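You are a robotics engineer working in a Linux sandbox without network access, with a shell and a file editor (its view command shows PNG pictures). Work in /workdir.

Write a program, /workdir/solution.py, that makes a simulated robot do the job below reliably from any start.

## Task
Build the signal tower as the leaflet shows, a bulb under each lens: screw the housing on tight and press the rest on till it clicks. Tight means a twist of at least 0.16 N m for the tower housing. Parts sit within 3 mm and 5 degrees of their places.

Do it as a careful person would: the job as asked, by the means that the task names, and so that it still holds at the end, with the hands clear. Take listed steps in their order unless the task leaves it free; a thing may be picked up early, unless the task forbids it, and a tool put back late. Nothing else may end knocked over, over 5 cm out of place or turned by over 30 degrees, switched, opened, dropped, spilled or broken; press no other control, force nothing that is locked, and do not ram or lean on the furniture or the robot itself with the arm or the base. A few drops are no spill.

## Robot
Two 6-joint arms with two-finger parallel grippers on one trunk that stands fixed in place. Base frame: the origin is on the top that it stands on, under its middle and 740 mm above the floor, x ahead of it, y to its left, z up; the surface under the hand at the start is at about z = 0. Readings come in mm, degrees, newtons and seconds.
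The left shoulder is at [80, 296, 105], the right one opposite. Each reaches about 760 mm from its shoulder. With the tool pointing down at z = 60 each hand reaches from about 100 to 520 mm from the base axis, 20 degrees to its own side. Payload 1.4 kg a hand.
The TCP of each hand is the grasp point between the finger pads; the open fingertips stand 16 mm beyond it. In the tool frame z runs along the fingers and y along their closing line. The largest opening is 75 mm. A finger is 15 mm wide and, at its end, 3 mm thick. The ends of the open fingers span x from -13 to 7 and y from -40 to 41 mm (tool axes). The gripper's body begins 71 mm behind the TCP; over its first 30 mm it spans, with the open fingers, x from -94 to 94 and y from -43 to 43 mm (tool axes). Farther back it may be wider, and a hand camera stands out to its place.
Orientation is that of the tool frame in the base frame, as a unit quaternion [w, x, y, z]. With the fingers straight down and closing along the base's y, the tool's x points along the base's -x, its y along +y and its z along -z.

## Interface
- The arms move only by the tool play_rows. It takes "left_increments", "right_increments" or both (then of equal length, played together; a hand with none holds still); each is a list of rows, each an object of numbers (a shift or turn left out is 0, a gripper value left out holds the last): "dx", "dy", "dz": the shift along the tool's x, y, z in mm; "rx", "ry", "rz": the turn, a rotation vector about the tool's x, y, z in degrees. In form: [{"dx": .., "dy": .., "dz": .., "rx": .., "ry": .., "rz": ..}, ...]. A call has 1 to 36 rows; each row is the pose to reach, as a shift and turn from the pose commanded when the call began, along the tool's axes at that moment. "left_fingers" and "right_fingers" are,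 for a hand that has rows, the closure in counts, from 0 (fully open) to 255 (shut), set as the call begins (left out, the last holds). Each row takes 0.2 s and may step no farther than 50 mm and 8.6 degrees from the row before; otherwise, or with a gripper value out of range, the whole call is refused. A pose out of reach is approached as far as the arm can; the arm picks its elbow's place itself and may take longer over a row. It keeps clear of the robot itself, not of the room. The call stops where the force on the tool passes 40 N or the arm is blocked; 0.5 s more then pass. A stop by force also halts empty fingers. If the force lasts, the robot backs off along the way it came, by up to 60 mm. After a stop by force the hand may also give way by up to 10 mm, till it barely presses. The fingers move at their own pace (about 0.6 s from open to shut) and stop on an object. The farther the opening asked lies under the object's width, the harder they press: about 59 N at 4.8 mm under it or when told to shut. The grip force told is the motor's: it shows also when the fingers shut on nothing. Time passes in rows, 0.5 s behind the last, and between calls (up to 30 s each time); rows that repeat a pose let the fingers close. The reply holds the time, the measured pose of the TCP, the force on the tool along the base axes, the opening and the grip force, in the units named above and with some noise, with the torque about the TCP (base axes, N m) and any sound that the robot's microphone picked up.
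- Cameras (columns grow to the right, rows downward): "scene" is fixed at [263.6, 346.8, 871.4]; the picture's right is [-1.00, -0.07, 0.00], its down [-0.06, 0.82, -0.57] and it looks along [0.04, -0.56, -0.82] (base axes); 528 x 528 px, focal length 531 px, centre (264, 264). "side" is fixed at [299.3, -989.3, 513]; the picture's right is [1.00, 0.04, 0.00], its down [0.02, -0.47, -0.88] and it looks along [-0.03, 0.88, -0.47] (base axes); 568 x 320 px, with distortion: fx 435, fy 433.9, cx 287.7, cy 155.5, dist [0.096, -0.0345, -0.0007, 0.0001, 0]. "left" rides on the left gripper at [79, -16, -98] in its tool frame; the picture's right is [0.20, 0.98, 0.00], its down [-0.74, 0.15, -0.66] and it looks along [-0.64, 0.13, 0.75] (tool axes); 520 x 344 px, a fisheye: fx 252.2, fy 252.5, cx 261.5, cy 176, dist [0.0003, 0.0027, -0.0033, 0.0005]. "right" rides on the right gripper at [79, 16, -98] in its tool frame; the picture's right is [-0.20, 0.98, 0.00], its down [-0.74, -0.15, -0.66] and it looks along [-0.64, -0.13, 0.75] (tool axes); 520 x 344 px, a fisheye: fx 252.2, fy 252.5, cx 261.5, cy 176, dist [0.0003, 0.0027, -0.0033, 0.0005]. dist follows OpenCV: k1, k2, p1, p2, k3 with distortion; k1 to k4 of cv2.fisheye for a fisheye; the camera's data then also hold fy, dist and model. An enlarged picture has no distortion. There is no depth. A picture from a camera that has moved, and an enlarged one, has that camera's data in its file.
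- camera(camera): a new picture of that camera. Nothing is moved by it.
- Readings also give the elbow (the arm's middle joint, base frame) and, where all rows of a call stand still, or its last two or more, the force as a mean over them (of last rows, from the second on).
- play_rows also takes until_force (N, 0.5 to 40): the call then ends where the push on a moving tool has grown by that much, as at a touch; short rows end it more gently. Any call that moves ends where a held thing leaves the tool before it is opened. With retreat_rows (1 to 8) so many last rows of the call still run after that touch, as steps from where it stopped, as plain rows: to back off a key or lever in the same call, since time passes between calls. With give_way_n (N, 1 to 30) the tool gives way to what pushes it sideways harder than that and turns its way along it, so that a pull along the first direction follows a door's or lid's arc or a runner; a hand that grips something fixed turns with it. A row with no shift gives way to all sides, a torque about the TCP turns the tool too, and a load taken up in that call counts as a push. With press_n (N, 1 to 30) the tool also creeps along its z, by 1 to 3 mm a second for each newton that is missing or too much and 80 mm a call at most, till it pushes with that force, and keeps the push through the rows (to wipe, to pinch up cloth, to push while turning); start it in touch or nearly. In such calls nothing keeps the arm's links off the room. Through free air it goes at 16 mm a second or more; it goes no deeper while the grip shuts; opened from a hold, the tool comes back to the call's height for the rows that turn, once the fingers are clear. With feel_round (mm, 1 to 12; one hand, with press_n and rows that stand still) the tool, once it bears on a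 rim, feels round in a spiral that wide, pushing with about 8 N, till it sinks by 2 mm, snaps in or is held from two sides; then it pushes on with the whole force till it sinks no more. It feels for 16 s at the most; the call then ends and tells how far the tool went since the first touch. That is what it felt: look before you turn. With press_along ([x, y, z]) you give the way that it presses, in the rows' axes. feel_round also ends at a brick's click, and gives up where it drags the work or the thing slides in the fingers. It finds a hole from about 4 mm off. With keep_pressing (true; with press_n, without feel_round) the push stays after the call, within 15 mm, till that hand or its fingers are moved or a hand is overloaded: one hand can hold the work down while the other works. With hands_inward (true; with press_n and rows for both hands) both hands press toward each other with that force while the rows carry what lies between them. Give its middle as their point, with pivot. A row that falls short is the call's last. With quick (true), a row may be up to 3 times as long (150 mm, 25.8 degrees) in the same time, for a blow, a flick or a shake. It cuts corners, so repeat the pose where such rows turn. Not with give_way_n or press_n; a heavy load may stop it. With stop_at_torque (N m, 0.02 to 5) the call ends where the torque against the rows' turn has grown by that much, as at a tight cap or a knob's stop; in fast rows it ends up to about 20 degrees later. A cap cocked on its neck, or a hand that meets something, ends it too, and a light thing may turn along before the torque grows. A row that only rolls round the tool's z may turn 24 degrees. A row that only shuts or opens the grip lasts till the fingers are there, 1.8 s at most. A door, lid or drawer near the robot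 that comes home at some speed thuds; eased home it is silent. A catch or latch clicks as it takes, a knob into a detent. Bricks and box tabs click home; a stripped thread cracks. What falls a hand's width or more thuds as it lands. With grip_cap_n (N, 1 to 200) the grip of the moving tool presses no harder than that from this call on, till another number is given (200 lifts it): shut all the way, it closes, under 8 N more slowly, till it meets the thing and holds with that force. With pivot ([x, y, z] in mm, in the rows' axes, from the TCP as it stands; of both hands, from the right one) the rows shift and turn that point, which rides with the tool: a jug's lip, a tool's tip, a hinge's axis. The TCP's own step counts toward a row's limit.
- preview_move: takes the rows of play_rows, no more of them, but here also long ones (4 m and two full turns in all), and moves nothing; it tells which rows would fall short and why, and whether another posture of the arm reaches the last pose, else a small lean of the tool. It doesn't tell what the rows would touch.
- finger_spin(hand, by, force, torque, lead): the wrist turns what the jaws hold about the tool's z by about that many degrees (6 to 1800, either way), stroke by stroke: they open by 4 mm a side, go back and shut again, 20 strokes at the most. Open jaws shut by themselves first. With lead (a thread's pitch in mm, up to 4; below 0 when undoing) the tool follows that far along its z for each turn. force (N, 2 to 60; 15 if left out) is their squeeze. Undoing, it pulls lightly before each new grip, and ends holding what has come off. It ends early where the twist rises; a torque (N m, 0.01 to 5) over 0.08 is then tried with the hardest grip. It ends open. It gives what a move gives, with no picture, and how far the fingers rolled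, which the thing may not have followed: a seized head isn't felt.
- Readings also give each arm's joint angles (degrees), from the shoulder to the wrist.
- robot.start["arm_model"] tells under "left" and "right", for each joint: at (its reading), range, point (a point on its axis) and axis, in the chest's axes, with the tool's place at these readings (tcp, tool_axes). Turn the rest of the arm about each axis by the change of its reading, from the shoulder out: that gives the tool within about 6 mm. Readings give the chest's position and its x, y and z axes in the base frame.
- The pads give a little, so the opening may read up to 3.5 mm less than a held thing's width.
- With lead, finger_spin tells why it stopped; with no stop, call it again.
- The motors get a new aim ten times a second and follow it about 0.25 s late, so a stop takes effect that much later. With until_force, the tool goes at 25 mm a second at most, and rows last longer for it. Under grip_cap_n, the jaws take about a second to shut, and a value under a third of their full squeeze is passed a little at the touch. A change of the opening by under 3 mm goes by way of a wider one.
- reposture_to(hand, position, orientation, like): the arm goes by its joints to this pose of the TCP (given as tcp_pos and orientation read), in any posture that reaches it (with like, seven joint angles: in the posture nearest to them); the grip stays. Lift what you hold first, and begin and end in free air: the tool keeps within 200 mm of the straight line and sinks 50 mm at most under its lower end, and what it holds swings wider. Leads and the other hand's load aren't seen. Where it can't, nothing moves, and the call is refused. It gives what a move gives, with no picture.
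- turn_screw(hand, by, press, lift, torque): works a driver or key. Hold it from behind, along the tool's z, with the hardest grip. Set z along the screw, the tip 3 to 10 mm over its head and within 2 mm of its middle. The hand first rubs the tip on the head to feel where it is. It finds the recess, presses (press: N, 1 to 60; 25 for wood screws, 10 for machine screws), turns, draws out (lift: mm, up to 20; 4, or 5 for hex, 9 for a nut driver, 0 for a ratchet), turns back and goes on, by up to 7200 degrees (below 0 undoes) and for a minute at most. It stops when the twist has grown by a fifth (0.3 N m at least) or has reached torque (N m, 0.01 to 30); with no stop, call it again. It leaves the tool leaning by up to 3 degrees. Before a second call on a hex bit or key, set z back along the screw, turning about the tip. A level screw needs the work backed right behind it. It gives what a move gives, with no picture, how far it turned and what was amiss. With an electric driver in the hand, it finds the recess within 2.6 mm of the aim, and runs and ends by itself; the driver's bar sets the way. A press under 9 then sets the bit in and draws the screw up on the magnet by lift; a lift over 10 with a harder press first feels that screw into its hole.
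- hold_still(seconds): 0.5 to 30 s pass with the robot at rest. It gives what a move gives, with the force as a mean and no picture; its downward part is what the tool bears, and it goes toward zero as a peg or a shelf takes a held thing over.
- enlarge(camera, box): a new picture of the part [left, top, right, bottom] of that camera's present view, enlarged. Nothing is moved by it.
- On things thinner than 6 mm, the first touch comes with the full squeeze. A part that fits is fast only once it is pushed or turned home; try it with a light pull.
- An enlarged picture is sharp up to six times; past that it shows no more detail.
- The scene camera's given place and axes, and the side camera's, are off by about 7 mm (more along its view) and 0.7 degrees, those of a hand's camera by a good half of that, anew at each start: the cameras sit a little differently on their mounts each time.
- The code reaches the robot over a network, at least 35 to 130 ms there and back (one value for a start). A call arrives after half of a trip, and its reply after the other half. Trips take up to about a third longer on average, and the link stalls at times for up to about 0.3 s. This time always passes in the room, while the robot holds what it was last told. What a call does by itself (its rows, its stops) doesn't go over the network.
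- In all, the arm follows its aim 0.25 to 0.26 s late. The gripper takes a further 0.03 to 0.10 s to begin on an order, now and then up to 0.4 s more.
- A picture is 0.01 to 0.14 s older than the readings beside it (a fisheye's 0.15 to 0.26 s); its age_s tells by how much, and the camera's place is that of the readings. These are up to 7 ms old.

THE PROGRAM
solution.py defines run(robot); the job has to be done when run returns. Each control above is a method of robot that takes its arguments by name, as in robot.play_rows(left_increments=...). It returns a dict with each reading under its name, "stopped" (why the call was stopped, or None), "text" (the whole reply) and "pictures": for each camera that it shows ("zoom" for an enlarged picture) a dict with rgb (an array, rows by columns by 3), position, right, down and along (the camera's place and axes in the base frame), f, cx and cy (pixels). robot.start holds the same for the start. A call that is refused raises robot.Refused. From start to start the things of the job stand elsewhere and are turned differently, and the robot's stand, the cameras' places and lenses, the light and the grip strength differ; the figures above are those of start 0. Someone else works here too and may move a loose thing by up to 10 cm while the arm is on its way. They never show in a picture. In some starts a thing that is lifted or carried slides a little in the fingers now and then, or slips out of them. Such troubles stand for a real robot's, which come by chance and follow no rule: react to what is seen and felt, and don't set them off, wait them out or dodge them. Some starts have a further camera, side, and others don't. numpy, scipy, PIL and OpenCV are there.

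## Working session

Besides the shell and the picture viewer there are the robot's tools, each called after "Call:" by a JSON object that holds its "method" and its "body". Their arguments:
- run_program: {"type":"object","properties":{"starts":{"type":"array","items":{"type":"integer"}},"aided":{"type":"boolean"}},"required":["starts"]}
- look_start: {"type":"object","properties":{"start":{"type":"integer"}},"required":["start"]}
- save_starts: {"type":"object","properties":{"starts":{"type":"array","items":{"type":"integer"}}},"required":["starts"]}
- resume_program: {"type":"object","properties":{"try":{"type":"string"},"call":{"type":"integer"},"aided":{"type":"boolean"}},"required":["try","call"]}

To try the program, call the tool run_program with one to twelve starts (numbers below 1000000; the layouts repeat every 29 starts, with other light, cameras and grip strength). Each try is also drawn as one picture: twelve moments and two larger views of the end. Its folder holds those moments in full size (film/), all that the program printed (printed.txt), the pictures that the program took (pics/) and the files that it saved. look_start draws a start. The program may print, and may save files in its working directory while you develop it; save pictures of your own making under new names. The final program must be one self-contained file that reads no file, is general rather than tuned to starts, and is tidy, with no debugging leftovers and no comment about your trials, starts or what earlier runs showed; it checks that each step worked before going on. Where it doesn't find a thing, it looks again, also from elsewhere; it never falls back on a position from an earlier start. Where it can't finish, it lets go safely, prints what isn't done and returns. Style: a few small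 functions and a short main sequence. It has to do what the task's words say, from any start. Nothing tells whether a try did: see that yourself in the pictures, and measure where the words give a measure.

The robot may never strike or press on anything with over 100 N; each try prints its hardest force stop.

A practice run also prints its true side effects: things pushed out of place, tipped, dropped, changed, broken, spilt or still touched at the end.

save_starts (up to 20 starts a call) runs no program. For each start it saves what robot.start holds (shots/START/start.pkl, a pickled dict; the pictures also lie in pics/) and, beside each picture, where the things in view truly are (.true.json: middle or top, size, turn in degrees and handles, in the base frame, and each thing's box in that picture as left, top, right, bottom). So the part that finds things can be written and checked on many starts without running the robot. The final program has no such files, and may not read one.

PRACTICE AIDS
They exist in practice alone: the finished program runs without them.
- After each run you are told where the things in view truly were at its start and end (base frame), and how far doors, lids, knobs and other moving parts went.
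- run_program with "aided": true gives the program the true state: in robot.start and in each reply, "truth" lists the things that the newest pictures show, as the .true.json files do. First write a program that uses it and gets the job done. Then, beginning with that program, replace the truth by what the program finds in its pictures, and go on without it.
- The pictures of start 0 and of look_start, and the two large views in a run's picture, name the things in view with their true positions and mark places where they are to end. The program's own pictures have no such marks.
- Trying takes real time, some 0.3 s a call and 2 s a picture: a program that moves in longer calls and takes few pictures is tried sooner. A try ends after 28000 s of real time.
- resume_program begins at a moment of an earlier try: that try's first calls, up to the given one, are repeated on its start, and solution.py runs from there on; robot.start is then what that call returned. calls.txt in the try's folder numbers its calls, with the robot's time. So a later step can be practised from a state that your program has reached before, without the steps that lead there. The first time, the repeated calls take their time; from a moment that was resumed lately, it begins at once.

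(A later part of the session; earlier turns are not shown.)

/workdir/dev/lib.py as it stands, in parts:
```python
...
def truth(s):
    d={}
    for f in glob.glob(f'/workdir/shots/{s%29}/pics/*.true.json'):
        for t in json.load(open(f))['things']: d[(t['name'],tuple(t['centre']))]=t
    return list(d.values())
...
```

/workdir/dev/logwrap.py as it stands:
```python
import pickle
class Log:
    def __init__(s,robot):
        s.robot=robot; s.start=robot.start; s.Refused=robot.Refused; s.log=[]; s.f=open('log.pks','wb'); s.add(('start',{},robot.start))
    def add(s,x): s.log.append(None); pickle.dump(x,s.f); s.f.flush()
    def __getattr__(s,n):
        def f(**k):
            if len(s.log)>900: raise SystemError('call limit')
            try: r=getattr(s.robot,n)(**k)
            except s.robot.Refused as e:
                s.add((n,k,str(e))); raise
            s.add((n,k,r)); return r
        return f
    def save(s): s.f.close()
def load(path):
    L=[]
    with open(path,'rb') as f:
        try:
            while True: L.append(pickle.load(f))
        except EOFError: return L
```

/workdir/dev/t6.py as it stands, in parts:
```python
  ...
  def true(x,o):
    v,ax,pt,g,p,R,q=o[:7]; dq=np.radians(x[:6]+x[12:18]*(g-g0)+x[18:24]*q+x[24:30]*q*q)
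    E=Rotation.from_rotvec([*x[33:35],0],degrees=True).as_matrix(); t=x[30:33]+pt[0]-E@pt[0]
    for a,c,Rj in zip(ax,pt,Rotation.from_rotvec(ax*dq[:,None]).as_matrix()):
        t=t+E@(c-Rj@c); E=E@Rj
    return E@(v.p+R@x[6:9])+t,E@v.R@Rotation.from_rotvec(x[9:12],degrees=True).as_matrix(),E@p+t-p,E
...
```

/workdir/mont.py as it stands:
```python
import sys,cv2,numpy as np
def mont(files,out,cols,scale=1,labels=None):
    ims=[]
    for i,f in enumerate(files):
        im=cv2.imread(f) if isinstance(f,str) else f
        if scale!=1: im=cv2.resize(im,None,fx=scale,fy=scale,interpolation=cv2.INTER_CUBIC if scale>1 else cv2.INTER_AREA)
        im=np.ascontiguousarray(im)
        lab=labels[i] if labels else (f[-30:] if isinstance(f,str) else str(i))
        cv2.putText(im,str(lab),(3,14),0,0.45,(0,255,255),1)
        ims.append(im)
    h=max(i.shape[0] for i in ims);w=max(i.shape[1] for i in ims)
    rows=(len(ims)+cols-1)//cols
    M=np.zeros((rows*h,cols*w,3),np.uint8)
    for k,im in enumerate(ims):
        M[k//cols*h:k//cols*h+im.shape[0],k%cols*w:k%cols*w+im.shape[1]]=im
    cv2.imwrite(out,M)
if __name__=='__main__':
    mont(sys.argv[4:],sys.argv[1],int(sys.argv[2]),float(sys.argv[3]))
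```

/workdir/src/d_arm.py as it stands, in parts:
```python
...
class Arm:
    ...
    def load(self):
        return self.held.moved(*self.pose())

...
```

```bash
cd /workdir && cat src/b_vision.py src/c_parts.py
```

```text
# ---------------------------------------------------------------- pictures

class View:
    """A picture with its camera."""

    def __init__(self, name, picture):
        self.name, self.rgb, self.blurred = name, picture["rgb"], {}
        axes = np.stack([picture["right"], picture["down"], picture["along"]], 1)
        self.told = np.array(picture["position"], float), Rotation.from_matrix(axes).as_matrix()
        self.eye, self.axes = self.told
        self.focal = np.array([picture["f"], picture.get("fy", picture["f"])])
        self.middle = np.array([picture["cx"], picture["cy"]]) - .5
        self.lens, self.dist = picture.get("model"), picture.get("dist")
        self.size = np.array(self.rgb.shape[1::-1])

    def correct(self, error):
        self.eye, self.axes = true_camera(self.name, error, *self.told)
        return self

    def project(self, points):
        local = (points - self.eye) @ self.axes
        if self.lens == "fisheye":
            r = np.hypot(local[..., 0], local[..., 1]) + 1e-9
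            angle = np.minimum(np.arctan2(r, local[..., 2]), 1.6)
            xy = local[..., :2] * (angle * np.polyval([*self.dist[::-1], 1], angle ** 2) / r)[..., None]
        else:
            xy = local[..., :2] / np.maximum(local[..., 2:], 1.)
            if self.lens == "radial":
                xy = xy * np.polyval([self.dist[1], self.dist[0], 1], np.minimum(dot(xy, xy), 1))[..., None]
        return xy * self.focal + self.middle

    def inside(self, pixels):
        ok = np.all((pixels > 2) & (pixels < self.size - 3), -1)
        return ok & (np.linalg.norm(pixels - self.middle, axis=-1) < 255) if self.lens == "fisheye" else ok

    def scale(self, point):
        """Pixels for each mm at this point."""
        return self.focal[0] / np.linalg.norm(point - self.eye)

    def colours(self, pixels, blur=1.):
        """The logarithm of the colour at these pixels, so that shade cancels in differences."""
        blur = round(max(blur, .5) * 2) / 2
        if blur not in self.blurred:
            self.blurred[blur] = cv2.GaussianBlur(np.log(self.rgb.astype(np.float32) + 12), (0, 0), blur)
        count = pixels.size // 2
        rows = np.zeros((count // 1024 + 1, 1024, 2), np.float32)
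        rows.reshape(-1, 2)[:count] = np.clip(pixels, -9, 9999).reshape(-1, 2)
        found = cv2.remap(self.blurred[blur], rows, None, cv2.INTER_LINEAR, None, cv2.BORDER_REPLICATE)
        return found.reshape(-1, 3)[:count].reshape(*pixels.shape[:-1], 3)

    def contrast(self, pixels, directions, blur=1.):
        step = directions * blur
        return np.linalg.norm(self.colours(pixels + step, blur) - self.colours(pixels - step, blur), axis=-1)


# ---------------------------------------------------------------- the leaflet

LEAFLET_WIDTH, LEAFLET_LENGTH, LEAFLET_DEPTH, LEAFLET_LEAN = 420., 297., 193., np.radians(27)
BLUE, GREEN, ORANGE, RED, INK = np.array([[-17, -12, -4], [-17, -6, -10], [-1, -6, -15], [-3, -16, -15], [-12] * 3]) / 10
# Place on the sheet, way to the blank paper on either side, and colour against that paper.
DRAWINGS = [(80, 219, 28, BLUE), (-163, 131, 28, GREEN), (0, 131, 28, ORANGE), (162, 131, 28, RED), (20, 61, 24, RED),
            (20, 40, 24, GREEN), (20, 17, 28, INK), (-163, 49, 29, INK), (142, 68, 38, INK), (142, 20, 38, INK),
            (-162, 215, 45, INK), (-81, 219, 28, INK / 2), (-81, 15, 30, INK * .7), (162, 186, 29, BLUE * .3),
            (-81, 99, 29, GREEN * .3), (81, 99, 29, ORANGE * .3), (162, 99, 27, ORANGE * .3), (-163, 12, 29, RED * .35)]


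def leaflet_fit(view, poses):
    """How many drawings show at each pose (x, y of the lower edge's middle, direction of that edge)."""
    along = heading(poses[:, 2])
    slope = np.sin(LEAFLET_LEAN) * np.cross(UP, along) + np.cos(LEAFLET_LEAN) * UP
    foot = poses * [1, 1, 0]
    total = np.zeros(len(poses))
    hopeful = np.flatnonzero(dot(np.cross(along, slope), view.eye - foot) > 0)
    for count, (u, w, beside, colour) in enumerate(DRAWINGS):
        hopeful = hopeful[total[hopeful] > 0] if count == 4 else hopeful
        if not len(hopeful):
            break
        places = u + beside * np.array([[0], [-1], [1]])
        pixels = view.project((foot[hopeful] + w * slope[hopeful])[:, None] + along[hopeful, None] * places)
        seen = view.colours(pixels, 1.5)
        miss = seen[:, :1] - seen[:, 1:] - colour
        miss -= .4 * miss.mean(-1, keepdims=True)
        match = np.maximum(1 - 2 * np.sqrt(dot(miss, miss).max(1) / (colour @ colour)), 0)
        total[hopeful] += match * view.inside(pixels[:, 0])
    return total


def best_poses(views, middle, spans, steps, count):
    ranges = [m + np.arange(-a, a + 1e-6, b) for m, a, b in zip(middle, spans, steps)]
    poses = np.stack(np.meshgrid(*ranges), -1).reshape(-1, 3)
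    scores = sum(leaflet_fit(view, poses) for view in views)
    return [(scores[i], poses[i]) for i in np.argsort(-scores)[:count]]


def find_leaflet(views):
    """The number of drawings seen, and the leaflet's pose."""
    rough = best_poses(views, (480, 0, 0), (300, 480, np.pi), (10, 10, .08), 20)
    return max((best_poses(views, pose, (12, 12, .08), (3, 3, .02), 1)[0] for _, pose in rough), key=lambda b: b[0])


def leaflet_faces(pose):
    """The leaflet and its prop as a prism: outward normals and their offsets."""
    along = heading(pose[2])
    back = np.cross(UP, along)
    foot = pose * [1, 1, 0]
    ridge = foot + LEAFLET_LENGTH * (np.sin(LEAFLET_LEAN) * back + np.cos(LEAFLET_LEAN) * UP)
    rear = foot + LEAFLET_DEPTH * back
    faces = [(unit(np.cross(along, ridge - foot)), foot), (unit(np.cross(ridge - rear, along)), rear), (UP, ridge),
             (along, foot + along * LEAFLET_WIDTH / 2), (-along, foot - along * LEAFLET_WIDTH / 2), (-back, foot)]
    return np.array([n for n, _ in faces]), np.array([n @ p for n, p in faces])



def find_wall(views, leaflet):
    """The green wall just beyond the table's edge behind the leaflet: its normal and offset."""
    places = (grid(750, 15) + [380, 0, 0]).reshape(-1, 3)
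    green = False
    for view in views:
        pixels = view.project(places)
        r, g, b = view.colours(pixels).T
        near = np.linalg.norm(places - view.eye, axis=1) < 5 * view.eye[2]
        green = green | view.inside(pixels) & near & (g > np.maximum(r, b) + .15)
    rear = leaflet * [1, 1, 0] + LEAFLET_DEPTH * np.cross(UP, heading(leaflet[2]))
    normals, offsets = np.cross(UP, heading(leaflet[2] + np.radians(np.arange(-30, 31, 2)))), np.arange(-30, 180, 10)
    beyond = ((places[green] - rear) @ normals.T)[..., None] - offsets
    votes = np.sum(np.sign(beyond) * (np.abs(beyond) < 60), 0)
    i, j = np.unravel_index(votes.argmax(), votes.shape)
    return normals[i], normals[i] @ rear + offsets[j] + 30

# ---------------------------------------------------------------- the parts

# Outline (radius, height) from foot to top, and further rings that show: the hollow foot, a socket, the diodes.
SHAPES = {"lens": ([(24.8, 0), (24.9, 33.3), (21.1, 34), (21.1, 39.4), (19.5, 41)], [(21.6, 0), (9.1, 41)]),
          "housing": ([(25.3, 0), (25, 33.4), (21, 34), (21, 39.4), (19.5, 41)], [(21, 0), (9.1, 41)]),
          "buzzer": ([(24.9, 0), (25, 23.3), (21, 24), (21, 29.4), (19.5, 31)], [(21.6, 0)]),
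          "cap": ([(25, 0), (25, 15.3), (23.4, 17.8)], [(21.6, 0)]),
          "bulb": ([(7.35, 0), (7.35, 8.3), (8.4, 8.7), (8.4, 24.4), (6.9, 26)],
                   [(3.85, 26), (8.6, 11.8), (8.5, 15.4), (8.6, 18.4), (8.5, 22)]),
          "base": ([(45.3, 0), (45.2, 7.5), (20.1, 8), (20.1, 18.4), (18.5, 20)], [])}
HUES = {"blue": (-.6, -.15, .8), "green": (-.7, .7, 0), "orange": (.65, .1, -.75), "red": (.82, -.4, -.42)}
MARKS = {**HUES, "bulb": (.4, .4, -.8)}     # a bulb shows by its yellow diodes


class Part:
    """A turned part, placed by the middle of its foot and its axis."""

    def __init__(self, kind, foot, axis=UP, score=0.):
        self.kind, self.foot, self.axis, self.score = kind, np.array(foot, float), axis, score
        outline, self.rings = SHAPES.get(kind, SHAPES["lens"])
        self.outline = np.array(outline, float)
        self.radius, self.height = self.outline.max(0)

    @property
    def middle(self):
        return self.foot + self.axis * self.height / 2

    @property
    def depth(self):
        """How far it reaches below its middle."""
        return self.height / 2 * abs(self.axis[2]) + self.radius * np.hypot(*self.axis[:2])

    @property
    def fallen(self):
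        return self.axis[2] < .85

    def moved(self, shift, R=np.eye(3), pivot=0.):
        return Part(self.kind, R @ (self.foot - pivot) + pivot + shift, R @ self.axis, self.score)

    def pointing(self, axis):
        return Part(self.kind, self.middle - axis * self.height / 2, axis, self.score)

    def settled(self):
        return self.pointing(UP) if self.axis[2] > .99 else self

    def overlaps(self, other):
        return np.hypot(*(self.middle - other.middle)[:2]) < self.radius + other.radius - 8

    def holds(self, points):
        offset = points - self.foot
        z = offset @ self.axis
        radius = np.interp(z, self.outline[:, 1], self.outline[:, 0], 0, 0)
        return dot(offset, offset) - z * z < radius * (radius - .1) - 1e-6

    def ring_at(self, radius, height, eye, angles):
        """Points of a ring round the axis; the angles count from the side that faces the eye."""
        return self.foot + (radius * heading(angles) + height * UP) @ frame_about(self.axis, eye - self.foot).T

    def edges(self, eye):
        """Points on its rims and on its flanks as seen from the eye, and the edges' directions there."""
        blurred = self.kind == "bulb" and np.linalg.norm(eye - self.foot) > 220
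        rings = [*self.outline, *self.rings[:1 if blurred else None]]
        angles = np.linspace(0, 2 * np.pi, 41)[1:]
        points = [self.ring_at(r, z, eye, angles) for r, z in rings]
        tangents = [self.ring_at(1, 0, eye, angles + np.pi / 2) - self.foot] * len(rings)
        away = np.linalg.norm(np.cross(eye - self.foot, self.axis))
        for (r, low), (r_top, high) in zip(self.outline, self.outline[1:]):
            if high - low > 5 and away > r:
                for z in np.arange(low + 1, high - .5, 2):
                    radius = np.interp(z, (low, high), (r, r_top))
                    points.append(self.ring_at(radius, z, eye, np.arccos(r / away) * np.array([-1, 1])))
                    tangents.append([self.axis] * 2)
        return np.vstack(points), np.vstack(tangents)

    def balls(self):
        r = min(self.radius, self.height / 2)
        middles = self.ring_at(self.radius - r, self.height / 2, np.array([1., 9e3, 1.]), np.arange(6) * np.pi / 3)
        return np.c_[middles, [r * 1.15] * 6]


def visible_edges(view, parts, others=()):
    """The parts' edge points that show in the view, their pixels and the edges' normals there."""
    points, tangents = map(np.vstack, zip(*[part.edges(view.eye) for part in parts]))
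    rays = points[:, None] + unit(view.eye - points)[:, None] * np.linspace(.8, 9, 14)[:, None] ** 2
    shown = ~np.any([part.holds(rays).any(1) for part in (*parts, *others)], 0)
    points, tangents = points[shown], tangents[shown]
    pixels = view.project(points)
    return points, pixels, unit(view.project(points + .1 * tangents) - pixels)[:, ::-1] * [-1, 1]


def edge_score(view, pixels, normals, blur=1.):
    """From 0 to 1: how well edges of the picture run through these pixels."""
    across, along = view.contrast(pixels, normals, blur), view.contrast(pixels, normals[..., ::-1] * [1, -1], blur)
    return np.sum(across ** 2 / (across ** 2 + 4 * along ** 2 + .002) * view.inside(pixels), -1) / max(len(normals), 25)


def slide(view, parts, shifts, others=(), blur=1.):
    """The best of these shifts for the parts, and its score."""
    points, _, normals = visible_edges(view, parts, others)
    scores = edge_score(view, view.project(points[::2] + shifts[:, None]), normals[::2], blur)
    return shifts[scores.argmax()], scores.max()


def nearest_edges(view, pixels, normals, reach):
    """How far along its normal the best edge lies from each pixel, and that edge's contrast."""
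    steps = np.linspace(-reach, reach, 31)
    contrast = view.contrast(pixels[:, None] + normals[:, None] * steps[:, None], normals[:, None])
    before, at, after = contrast[:, :-2], contrast[:, 1:-1], contrast[:, 2:]
    peaks = at * (at >= before) * (at > after)
    best = np.arange(len(pixels)), (peaks * np.exp(-3 * (steps[1:-1] / reach) ** 2)).argmax(1)
    rest = np.clip(.5 * (before - after)[best] / np.minimum((before - 2 * at + after)[best], -1e-9), -.5, .5)
    return steps[1 + best[1]] + rest * reach / 15, peaks[best] * view.inside(pixels)


def fit(view, parts, loose=30., lean=8., others=(), reaches=(2.5, 1.8, 1.2, .8, .6, .6)):
    """Move the parts as one body onto the picture's edges; loose (mm) and lean (degrees) say how freely."""
    stiffness = 1 / np.r_[np.ones(3) * loose, np.radians([lean] * 3)] ** 2
    total = np.zeros(6)
    for reach in reaches:
        pivot = parts[-1].middle
        reach = max(reach * view.scale(pivot), 1.5)
        points, pixels, normals = visible_edges(view, parts, others)
        misses, contrast = nearest_edges(view, pixels, normals, reach)
        slopes = np.stack([dot(view.project(points + .1 * way) - pixels, normals) * 10 for way in np.eye(3)], 1)
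        slopes = np.c_[slopes, np.cross(points - pivot, slopes)]
        step, noise = np.zeros(6), reach / 2
        for _ in range(6):
            weights = contrast / (contrast + .05) / (1 + ((misses - slopes @ step) / noise) ** 2) ** 2
            noise = max(reach / 4, .4)
            weighted = slopes.T * weights / (2 * noise) ** 2
            step = np.linalg.solve(weighted @ slopes + np.diag(stiffness), weighted @ misses - stiffness * total)
        total += step
        parts = [part.moved(step[:3], rotation(step[3:]), pivot) for part in parts]
    return parts, edge_score(view, *visible_edges(view, parts, others)[1:])


def locate(view, parts, span, lean, others=()):
    """The parts as they show within the span of where they should be, and how well they fit there."""
    axes = frame_about(unit(parts[-1].middle - view.eye), UP)
    fits = []
    for depth in np.linspace(-.8, .8, 5) * span:
        shift = slide(view, parts, (grid(span, 1).reshape(-1, 3) + depth * UP) @ axes.T, others)[0]
        fits.append(fit(view, [part.moved(shift) for part in parts], 10, lean, others))
    return max(fits, key=lambda found: found[1] - .003 * np.linalg.norm(found[0][-1].middle - parts[-1].middle))


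def tints(view, part):
    """The colours of a part's centre, top and flank, against the table round it."""
    def tint(radius, height, arc=np.pi):
        return np.median(view.colours(view.project(part.ring_at(radius, height, view.eye, np.linspace(-arc, arc, 24)))), 0)
    table = tint(part.radius + 14, 0, 2.2)
    top, flank = part.outline[-1], part.outline[1]
    return (tint(top[0] * .15, top[1]) - table, tint(top[0] * .8, top[1]) - table,
            tint(flank[0], flank[1] * .7, 1.2) - table)


def ring_votes(view, radius, height, places, step):
    """For each place of a grid, how well a level ring of this radius shows above it."""
    flat = view.colours(view.project(places + height * UP))
    gradient = cv2.Sobel(flat, -1, 1, 0) + 1j * cv2.Sobel(flat, -1, 0, 1)
    field = (gradient ** 2).sum(-1) / ((np.abs(gradient) ** 2).sum(-1) + .1)
    offsets = grid(radius + 3 * step, step)
    offsets = offsets[..., 0] + 1j * offsets[..., 1]
    ring = np.exp(-((np.abs(offsets) - radius) / step) ** 2)
    ring = ring / ring.sum() * np.exp(2j * np.angle(offsets))
    return cv2.filter2D(field.real, -1, ring.real) + cv2.filter2D(field.imag, -1, ring.imag)


def candidates(view, shape, middle, span):
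    """This shape at the places on the table where it fits the view."""
    model = Part(shape, (0, 0, 0))
    radius, height = model.outline[1 if shape == "base" else -2]
    step = 1.2 if shape == "bulb" else 2.
    places = grid(span, step) + middle
    votes = ring_votes(view, radius - .5, height + .5, places, step)
    peaks = np.argwhere((votes == cv2.dilate(votes, np.ones((9, 9)))) & (votes > .2))
    peaks = peaks[view.inside(view.project(places[tuple(peaks.T)] + model.middle))]
    for peak in sorted(map(tuple, peaks), key=lambda p: -votes[p])[:25]:
        shift, score = slide(view, [model.moved(places[peak])], grid(4, 1).reshape(-1, 3))
        if score > .4:
            yield Part(shape, places[peak] + shift, UP, score)


def kind_of(view, part):
    """What a fitted shape is by its colours, or None."""
    centre, top, flank = tints(view, part)
    hue = flank - flank.mean()
    plain = np.linalg.norm(hue) < .2
    marked = np.linalg.norm(centre - top) > .35
    if np.ptp(top) > .35:
        return None
    if part.kind in ("base", "buzzer"):
        return part.kind if plain and not marked and top.mean() < -.1 and flank.mean() < -.3 else None
    if top.mean() < 0:
        return None
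    if part.kind == "bulb":
        return "bulb" if centre[0] - centre[2] > .35 and centre[0] > top[0] - .3 else None
    if part.kind == "cap":
        return "cap" if plain and not marked and top.mean() > .1 else None
    if plain:
        return "housing" if marked else None
    return max(HUES, key=lambda name: hue @ HUES[name])


def resting(kind, place, axis):
    """A part with this axis that rests on this place."""
    part = Part(kind, (0, 0, 0), axis, 1.)
    return part.moved(place - part.middle + part.depth * UP)


def any_pose(view, kind, place, others):
    """The part as it best fits the view round this place: upright, upside down or on its side."""
    step = 1 if kind == "bulb" else 2
    shifts, blur = grid(10, 1).reshape(-1, 3) * step, max(step * view.scale(place) / 2, 1)
    poses = [resting(kind, place, axis) for axis in (UP, -UP, *heading(np.radians(np.arange(0, 360, 15))))]
    slid = sorted(((*slide(view, [pose], shifts, others, blur), pose) for pose in poses), key=lambda found: -found[1])
    fits = [fit(view, [pose.moved(shift)], 5, 8, others, (4, 2.5, 1.8, 1.2, .8, .6)) for shift, _, pose in slid[:8]]
    (part,), _ = max(fits, key=lambda found: found[1])
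    (part,), score = max((locate(view, [part.pointing(way * part.axis)], 4, 8, others) for way in (1, -1)), key=lambda f: f[1])
    return Part(kind, part.foot, part.axis, score).settled()


def has_colour(view, part):
    """Whether the part shows the colour of its kind, however it lies."""
    section = part.middle + grid(part.radius, part.radius / 9) @ frame_about(unit(view.eye - part.middle), heading(1.)).T
    around = part.middle * [1, 1, 0] + (part.radius + 20) * heading(np.arange(25) / 4)
    tint = view.colours(view.project(section[part.holds(section)]), .5) - np.median(view.colours(view.project(around)), 0)
    if part.kind in MARKS:
        return np.percentile(tint @ MARKS[part.kind], 87) > .15
    return np.ptp(np.median(tint, 0)) < .25 and (part.kind != "buzzer" or np.median(tint) < -.3)


def blobs(view, kind, middle, span):
    """Places on the table where something of this kind's size and colour stands out, the clearest first."""
    radius = Part(kind, middle).radius
    places = grid(span + 5 * radius, radius / 6) + middle * [1, 1, 0]
    pixels = view.project(places + radius * UP)
    flat, shown = view.colours(pixels), view.inside(pixels)
    if kind in MARKS and shown.any():
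        unlike = (flat - np.median(flat[shown], 0)) @ MARKS[kind]
    else:
        unlike = np.linalg.norm(flat - cv2.medianBlur(np.uint8(flat * 45), 41) / 45, axis=-1)
    unlike = np.clip(unlike, 0, .6)
    unlike = cv2.GaussianBlur(unlike, (0, 0), 4) - cv2.GaussianBlur(unlike, (0, 0), 10)
    peaks = (unlike == cv2.dilate(unlike, np.ones((9, 9)))) & (unlike > (.015 if kind == "bulb" else .06))
    peaks &= shown & (np.linalg.norm((places - middle)[..., :2], axis=-1) < span)
    return list(places[peaks][np.argsort(-unlike[peaks])])


FINGER_RIM = np.array([[6.5, 44.2, -12.8], [6.5, 39.9, 13.7], [6.5, 37.5, 14.2], [-3.5, 37.5, 14.2], [-19.5, 37.5, -1.8]])


def find_tcp(views):
    """Where the TCP lies in a hand camera's own axes, from the rims of the open fingers in its views."""
    place, axes = MOUNT[views[0].name]
    sides = np.diff(FINGER_RIM, axis=0)
    points = (FINGER_RIM[:-1] + np.linspace(.1, .9, 5)[:, None, None] * sides).reshape(-1, 3)
    points, ahead = [np.vstack([p, p * [1, -1, 1]]) @ axes for p in (points, points + np.tile(sides, (5, 1)) / 50)]
    tcp = -place @ axes
    for span, step in ((13, 1.), (1.5, .25)):
        trials = tcp + (grid(span, step) + grid(span, step)[0, :, :1, None, None] * UP).reshape(-1, 3)
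        scores = 0
        for view in views:
            def project(local):
                return view.project(view.eye + local @ view.axes.T)
            normals = unit(project(tcp + ahead) - project(tcp + points))[:, ::-1] * [-1, 1]
            scores += edge_score(view, project(trials[:, None] + points), normals)
        tcp = trials[scores.argmax()]
    return tcp
```

```bash
cd /workdir && cat dev/lib.py | head -60; cat dev/devrun.py; python3 - <<'E'
import sys; sys.path.insert(0,'dev')
import json,glob,numpy as np
for s in range(29):
    T={}
    for f in glob.glob(f'shots/{s}/pics/*.true.json'):
        d=json.load(open(f))
        things=d if isinstance(d,list) else d.get('things',d)
        for t in things:
            c=t.get('centre') or t.get('middle')
            if c: T[(t['name'],tuple(np.round(c[:2])))]=c
    out=[]
    for (n,_),c in T.items():
        dl=np.hypot(c[0]-60,c[1]-300); dr=np.hypot(c[0]-60,c[1]+300)
        if min(dl,dr)>660 and 'leaflet' not in n: out.append((n,np.round(c[:2]).tolist(),round(dl),round(dr)))
    if out: print(s,out)
E
```

```text
import glob,sys,pickle,json,time
sys.path.insert(0,'/workdir')
from mont import mont
for f in sorted(glob.glob('/workdir/src/*.py')): exec(compile(open(f).read(),f,'exec'))
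np.set_printoptions(precision=2,suppress=True,linewidth=170)
def truth(s):
    d={}
    for f in glob.glob(f'/workdir/shots/{s%29}/pics/*.true.json'):
        for t in json.load(open(f))['things']: d[(t['name'],tuple(t['centre']))]=t
    return list(d.values())
def start(s): return pickle.load(open(f'/workdir/shots/{s}/start.pkl','rb'))
def true_leaflet(s):
    t=[t for t in truth(s) if t['name']=='leaflet'][0]; a=np.radians(t['yaw'])
    return np.r_[(np.array(t['centre'])-96.5*np.cross(UP,heading(a)))[:2],a]
from logwrap import load
import types
_m=types.ModuleType('devrun'); _m.__dict__.update(globals()); sys.modules['devrun']=_m
def cellof(run,label): return pickle.load(open(f'/workdir/runs/{run}/cell_{label}.pkl','rb'))
def logof(run): return load(f'/workdir/runs/{run}/log.pks')
def viewof(L,i,cell=None):
    n,k,r=L[i]; nm=k['camera']; v=View(nm,r['pictures'].get('zoom') or r['pictures'][nm])
    return v.correct(cell.errors[nm]) if cell else v
def overlay(view,parts,others=(),name=None,sc=1):
    im=cv2.resize(view.rgb[...,::-1],None,fx=sc,fy=sc,interpolation=cv2.INTER_CUBIC)
    _,uv,_=visible_edges(view,parts,others)
    for u in (uv+.5)*sc-.5:
        if np.abs(u).max()<5e3: cv2.circle(im,(int(u[0]*16),int(u[1]*16)),16,(255,0,255),-1,cv2.LINE_AA,4)
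    if name: cv2.imwrite(name,im)
    return im
def recs(pattern='*'):
    return [r for f in sorted(glob.glob(f'/workdir/dev/rec_{pattern}.pkl')) for r in pickle.load(open(f,'rb'))]
def rview(r): return View(r['hand'],r['picture']).correct(r['error'])
def rtruth(r,p):
    nm={'housing':'tower housing','bulb':'led bulb','cap':'tower cap','buzzer':'buzzer'}.get(p.kind,'lens')
    T=[t for t in r['truth'] or [] if t['name']==nm]
    return min(T,key=lambda t:np.linalg.norm(t['centre']-p.middle),default=None)
def crop(v,p,half=30,size=260,gain=True):
    c=v.project(p.middle); h=half*v.scale(p.middle); s=size/(2*h)
    im=cv2.warpAffine(v.rgb[...,::-1],np.array([[s,0,size/2-s*c[0]],[0,s,size/2-s*c[1]]]),(size,size),flags=cv2.INTER_CUBIC)
    return np.clip((im/np.percentile(im,98))**.7*255,0,255).astype(np.uint8) if gain else im
def scatter(sets,title,size=420):
    im=np.full((size,size,3),255,np.uint8); A=np.vstack([np.c_[x,y] for x,y,c in sets]); lo,hi=A.min(0),A.max(0)
    for x,y,c in sets:
        for p in (np.c_[x,y]-lo)/(hi-lo+1e-9)*(size-60)+30: cv2.circle(im,(int(p[0]),size-int(p[1])),2,c,-1)
    cv2.putText(im,f'{title} x {lo[0]:.0f}..{hi[0]:.0f} y {lo[1]:.0f}..{hi[1]:.0f}',(4,14),0,.42,(0,0,0)); cv2.rectangle(im,(0,0),(size-1,size-1),(0,0,0)); return im
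import sys,glob,os,pickle,time,traceback,copyreg
os.environ['OMP_NUM_THREADS']='1'
sys.path.insert(0,'/workdir/dev')
for f in sorted(glob.glob('/workdir/src/*.py')): exec(compile(open(f).read(),f,'exec'))
np.set_printoptions(precision=2,suppress=True,linewidth=170)
cv2.setNumThreads(1)
from logwrap import Log
SKIP=('left_','right_','chest','t:','left joints allow','right joints allow')
def extra(r): return [l for l in r['text'].split('\n') if l.strip() and not l.startswith(SKIP)]
def checkpoint(cell,label,base=0):
    r=cell.robot; cell.robot=None
    for v in cell.whole.values(): v.blurred={}
    pickle.dump(cell,open(f'cell_{label}.pkl','wb')); cell.robot=r
    print('checkpoint',label,'call',base+len(r.log)-1)
def restore(robot,path):
    cell=pickle.load(open('/workdir/runs/'+path,'rb')); cell.robot=robot
    if 'left_tcp_pos' in robot.start: cell.reply=robot.start
    for p in cell.loose+cell.tower+[a.held for a in cell.arms if a.held]: p.__init__(p.kind,p.foot,p.axis,p.score)
    return cell
def show(cell,name='map'):
    print(name,' '.join(f"{p.kind[:4]}({p.foot[0]:.0f},{p.foot[1]:.0f}|{p.score:.2f})" for p in cell.tower+cell.loose))
_n=[0]
def overlay(view,parts,others=(),name=None,sc=1):
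    im=cv2.resize(view.rgb[...,::-1],None,fx=sc,fy=sc,interpolation=cv2.INTER_CUBIC)
    _,uv,_=visible_edges(view,parts,others)
    for u in (uv+.5)*sc-.5:
        if np.abs(u).max()<5e3: cv2.circle(im,(int(u[0]*16),int(u[1]*16)),16,(255,0,255),-1,cv2.LINE_AA,4)
    if name: cv2.imwrite(name,im)
    return im
_locate=locate; ROBOT=[None]
def locate(view,parts,span,lean,others=()):
    r=_locate(view,parts,span,lean,others)
    if DRAW:
        _n[0]+=1; overlay(view,r[0],others,f'fit_{len(ROBOT[0].log)-1 if ROBOT[0] else 0:03}_{_n[0]:03}.jpg')
    return r
DRAW=True
_run=run; _add=add; _survey=survey
T0=time.time()
def survey(cell):
    _survey(cell); show(cell); print('survey time',round(time.time()-T0),'rack',len(cell.rack)); checkpoint(cell,'00')
def add(cell,kind):
    print('==',kind,'t',round(time.time()-T0),'call',len(cell.robot.log)-1)
    _add(cell,kind); checkpoint(cell,f'{len(cell.tower)-1:02}')
_tighten=tighten
def tighten(cell):
    _tighten(cell); checkpoint(cell,'01t')
def run(robot):
    robot=ROBOT[0]=Log(robot); out=sys.stdout; sys.stdout=f=open('out.txt','w',buffering=1)
    try: _run(robot)
    finally:
        sys.stdout=out; f.close(); robot.save()
        L=open('out.txt').read().splitlines()
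        print('\n'.join([l for l in L if l.startswith(('trouble','Not done','The tower'))][-6:]),f'[{time.time()-T0:.0f}s cpu {time.process_time():.0f}]')
5 [('lens', [783.0, 27.0], 773, 794)]
9 [('led bulb', [743.0, 165.0], 696, 826), ('led bulb', [698.0, 44.0], 687, 725), ('tower cap', [768.0, -19.0], 777, 762)]
23 [('led bulb', [712.0, 419.0], 663, 971)]
```

```bash
cd /workdir && python3 mont.py v/a.png 2 1.3 shots/5/pics/*scene.png shots/9/pics/*scene.png && python3 - <<'E'
import sys; sys.path.insert(0,'dev')
from lib import *
for s in (5,9):
    print(s)
    for t in truth(s): print('  ',t['name'],t['centre'],t.get('size'),t.get('yaw'))
E
cat dev/t72.py; cat dev/rake.py
```

```text
5
   tower housing [464.0, -195.0, 21.0] [50.0, 50.0, 41.0] -118.0
   led bulb [198.0, 69.0, 13.0] [17.0, 17.0, 26.0] -46.0
   lens [783.0, 27.0, 21.0] [50.0, 50.0, 41.0] -14.0
   led bulb [396.0, 75.0, 13.0] [17.0, 17.0, 26.0] -172.0
   lens [175.0, 135.0, 21.0] [50.0, 50.0, 41.0] 72.0
   led bulb [570.0, -75.0, 13.0] [17.0, 17.0, 26.0] 69.0
   lens [389.0, -94.0, 21.0] [50.0, 50.0, 41.0] -172.0
   led bulb [445.0, -127.0, 13.0] [17.0, 17.0, 26.0] 144.0
   lens [295.0, 17.0, 21.0] [50.0, 50.0, 41.0] 94.0
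   buzzer [512.0, 30.0, 16.0] [50.0, 50.0, 31.0] 56.0
   tower cap [34.0, -113.0, 10.0] [50.0, 50.0, 19.0] -178.0
   leaflet [549.0, 233.0, 133.0] [420.0, 193.0, 265.0] -6.0
9
   tower housing [52.0, 111.0, 21.0] [50.0, 50.0, 41.0] 124.0
   led bulb [326.0, 230.0, 13.0] [17.0, 17.0, 26.0] 120.0
   lens [31.0, -112.0, 21.0] [50.0, 50.0, 41.0] -130.0
   led bulb [743.0, 165.0, 13.0] [17.0, 17.0, 26.0] -167.0
   lens [142.0, 18.0, 21.0] [50.0, 50.0, 41.0] -130.0
   led bulb [698.0, 44.0, 13.0] [17.0, 17.0, 26.0] 56.0
   lens [240.0, 267.0, 21.0] [50.0, 50.0, 41.0] -50.0
   led bulb [169.0, 97.0, 13.0] [17.0, 17.0, 26.0] 174.0
   lens [419.0, 163.0, 21.0] [50.0, 50.0, 41.0] 26.0
   buzzer [275.0, 141.0, 16.0] [50.0, 50.0, 31.0] 102.0
   tower cap [768.0, -19.0, 10.0] [50.0, 50.0, 19.0] -69.0
   leaflet [438.0, -184.0, 133.0] [420.0, 193.0, 265.0] 178.0
from lib import *
exec(open('push.py').read())
LIMITS[0,2]=np.radians(5)
for run,lab,kind,h in (('038_start67','10','cap',12),('030_start63','02','blue',22)):
    cell=cellof(run,lab); p=in_turn(cell,kind)[0]; print(p.foot,cell.errors['left'][12:15])
    for w in nudges(cell,p,h)[:5]: print(np.round(w[:7],1),w[7].hand)
NAIL = np.array([1.5, 0, 14.])
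def rake_path(cell, part):
    ways=[]
    for arm in cell.arms:
        inward = unit((SHOULDER[arm.hand] - part.foot) * [1, 1, 0])
        for pitch in (12,15,18,21,25,30,35):
          for turn in (-15,0,15):
           for sign in (1,-1):
            R = tool_axes(np.arctan2(-inward[1], -inward[0]) + np.radians(turn), np.radians(90 - np.linspace(pitch,45,9))) @ rotation(sign*np.pi/2*UP)
            for short in range(0, 15, 1):
                touch = part.foot + (part.height+2.4) * UP + (short+np.linspace(0,LEN,9)[:,None]) * inward
                q = arm.solve(touch - R @ NAIL + np.array([0,10])[:,None,None]*UP, R)
                if arm.leeway(q).min() > 0:
                    gap=arm.clearance(q, 0, cell.posts(part), planning=True).min()
                    if gap>1: ways.append((short-min(gap,8)/2-pitch/5, short,gap, pitch, turn, sign, arm, R, touch-part.foot))
                    break
    return sorted(ways, key=lambda o:o[0])
def rake(cell, part, force=3):
    *info,arm,R,touch=rake_path(cell,part)[0]; print('rake',info,arm.hand)
    arm.other.travel(arm.other.rest)
    arm.travel(arm.solve(part.foot+touch[1]+25*UP-R[0]@NAIL,R[0]),opening=0)
    seen=measure(cell,arm,part); print('seen',seen.foot,seen.axis)
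    arm.shift(seen.foot+touch[0]+12*UP-R[0]@NAIL,R[0],10)
    def tell(n):
        tcp,A=arm.pose(); print(n,'nail',tcp+A@NAIL,'q',np.degrees(arm.q()).round(),'F',arm.reading('force'),[ (t['centre'],t.get('tilt')) for t in cell.call('camera',camera='scene')['truth'] if np.linalg.norm(np.array(t['centre'])-part.middle)<140 and t['name']in('lens','tower cap')])
        cell.look(arm.hand,part.middle,80)
    tell('above')
    arm.press(force); tell('pressed')
    tcp,A=arm.pose(); nail=tcp+A@NAIL; inward=unit(touch[1]-touch[0])
    for k in range(1,7):
        tcp,A=arm.pose(); here=tcp+A@NAIL; B=rotation(np.radians(PITCH)*np.cross(inward,UP))@A
        q=arm.solve(here+5*inward-B@NAIL,B)
        arm.follow(np.vstack([arm.q(),q]),2,press_n=force,press_along=(-UP@A).tolist()); tell(f'drawn {k}')
    arm.rise(30); tell('risen')
PITCH=1.5
LEN=130
```

View /workdir/v/a.png

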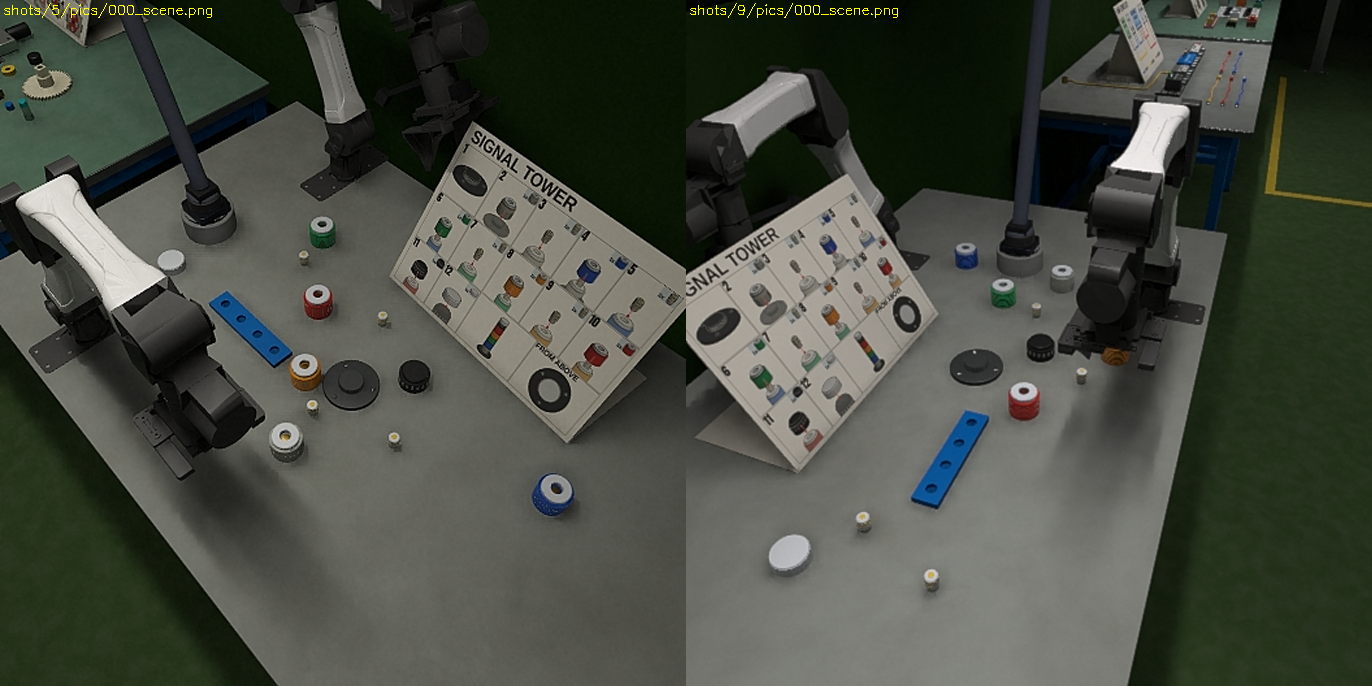

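```bash
cd /workdir && cp solution.py /tmp/solution_039.py && printf "import sys; sys.path.insert(0,'/workdir/dev')\nfrom devrun import *\n" > solution.py && df -h /workdir | tail -1 && du -sh runs
```

```text
/dev/vda        252G   14G   68G  18% /
11G	runs
```

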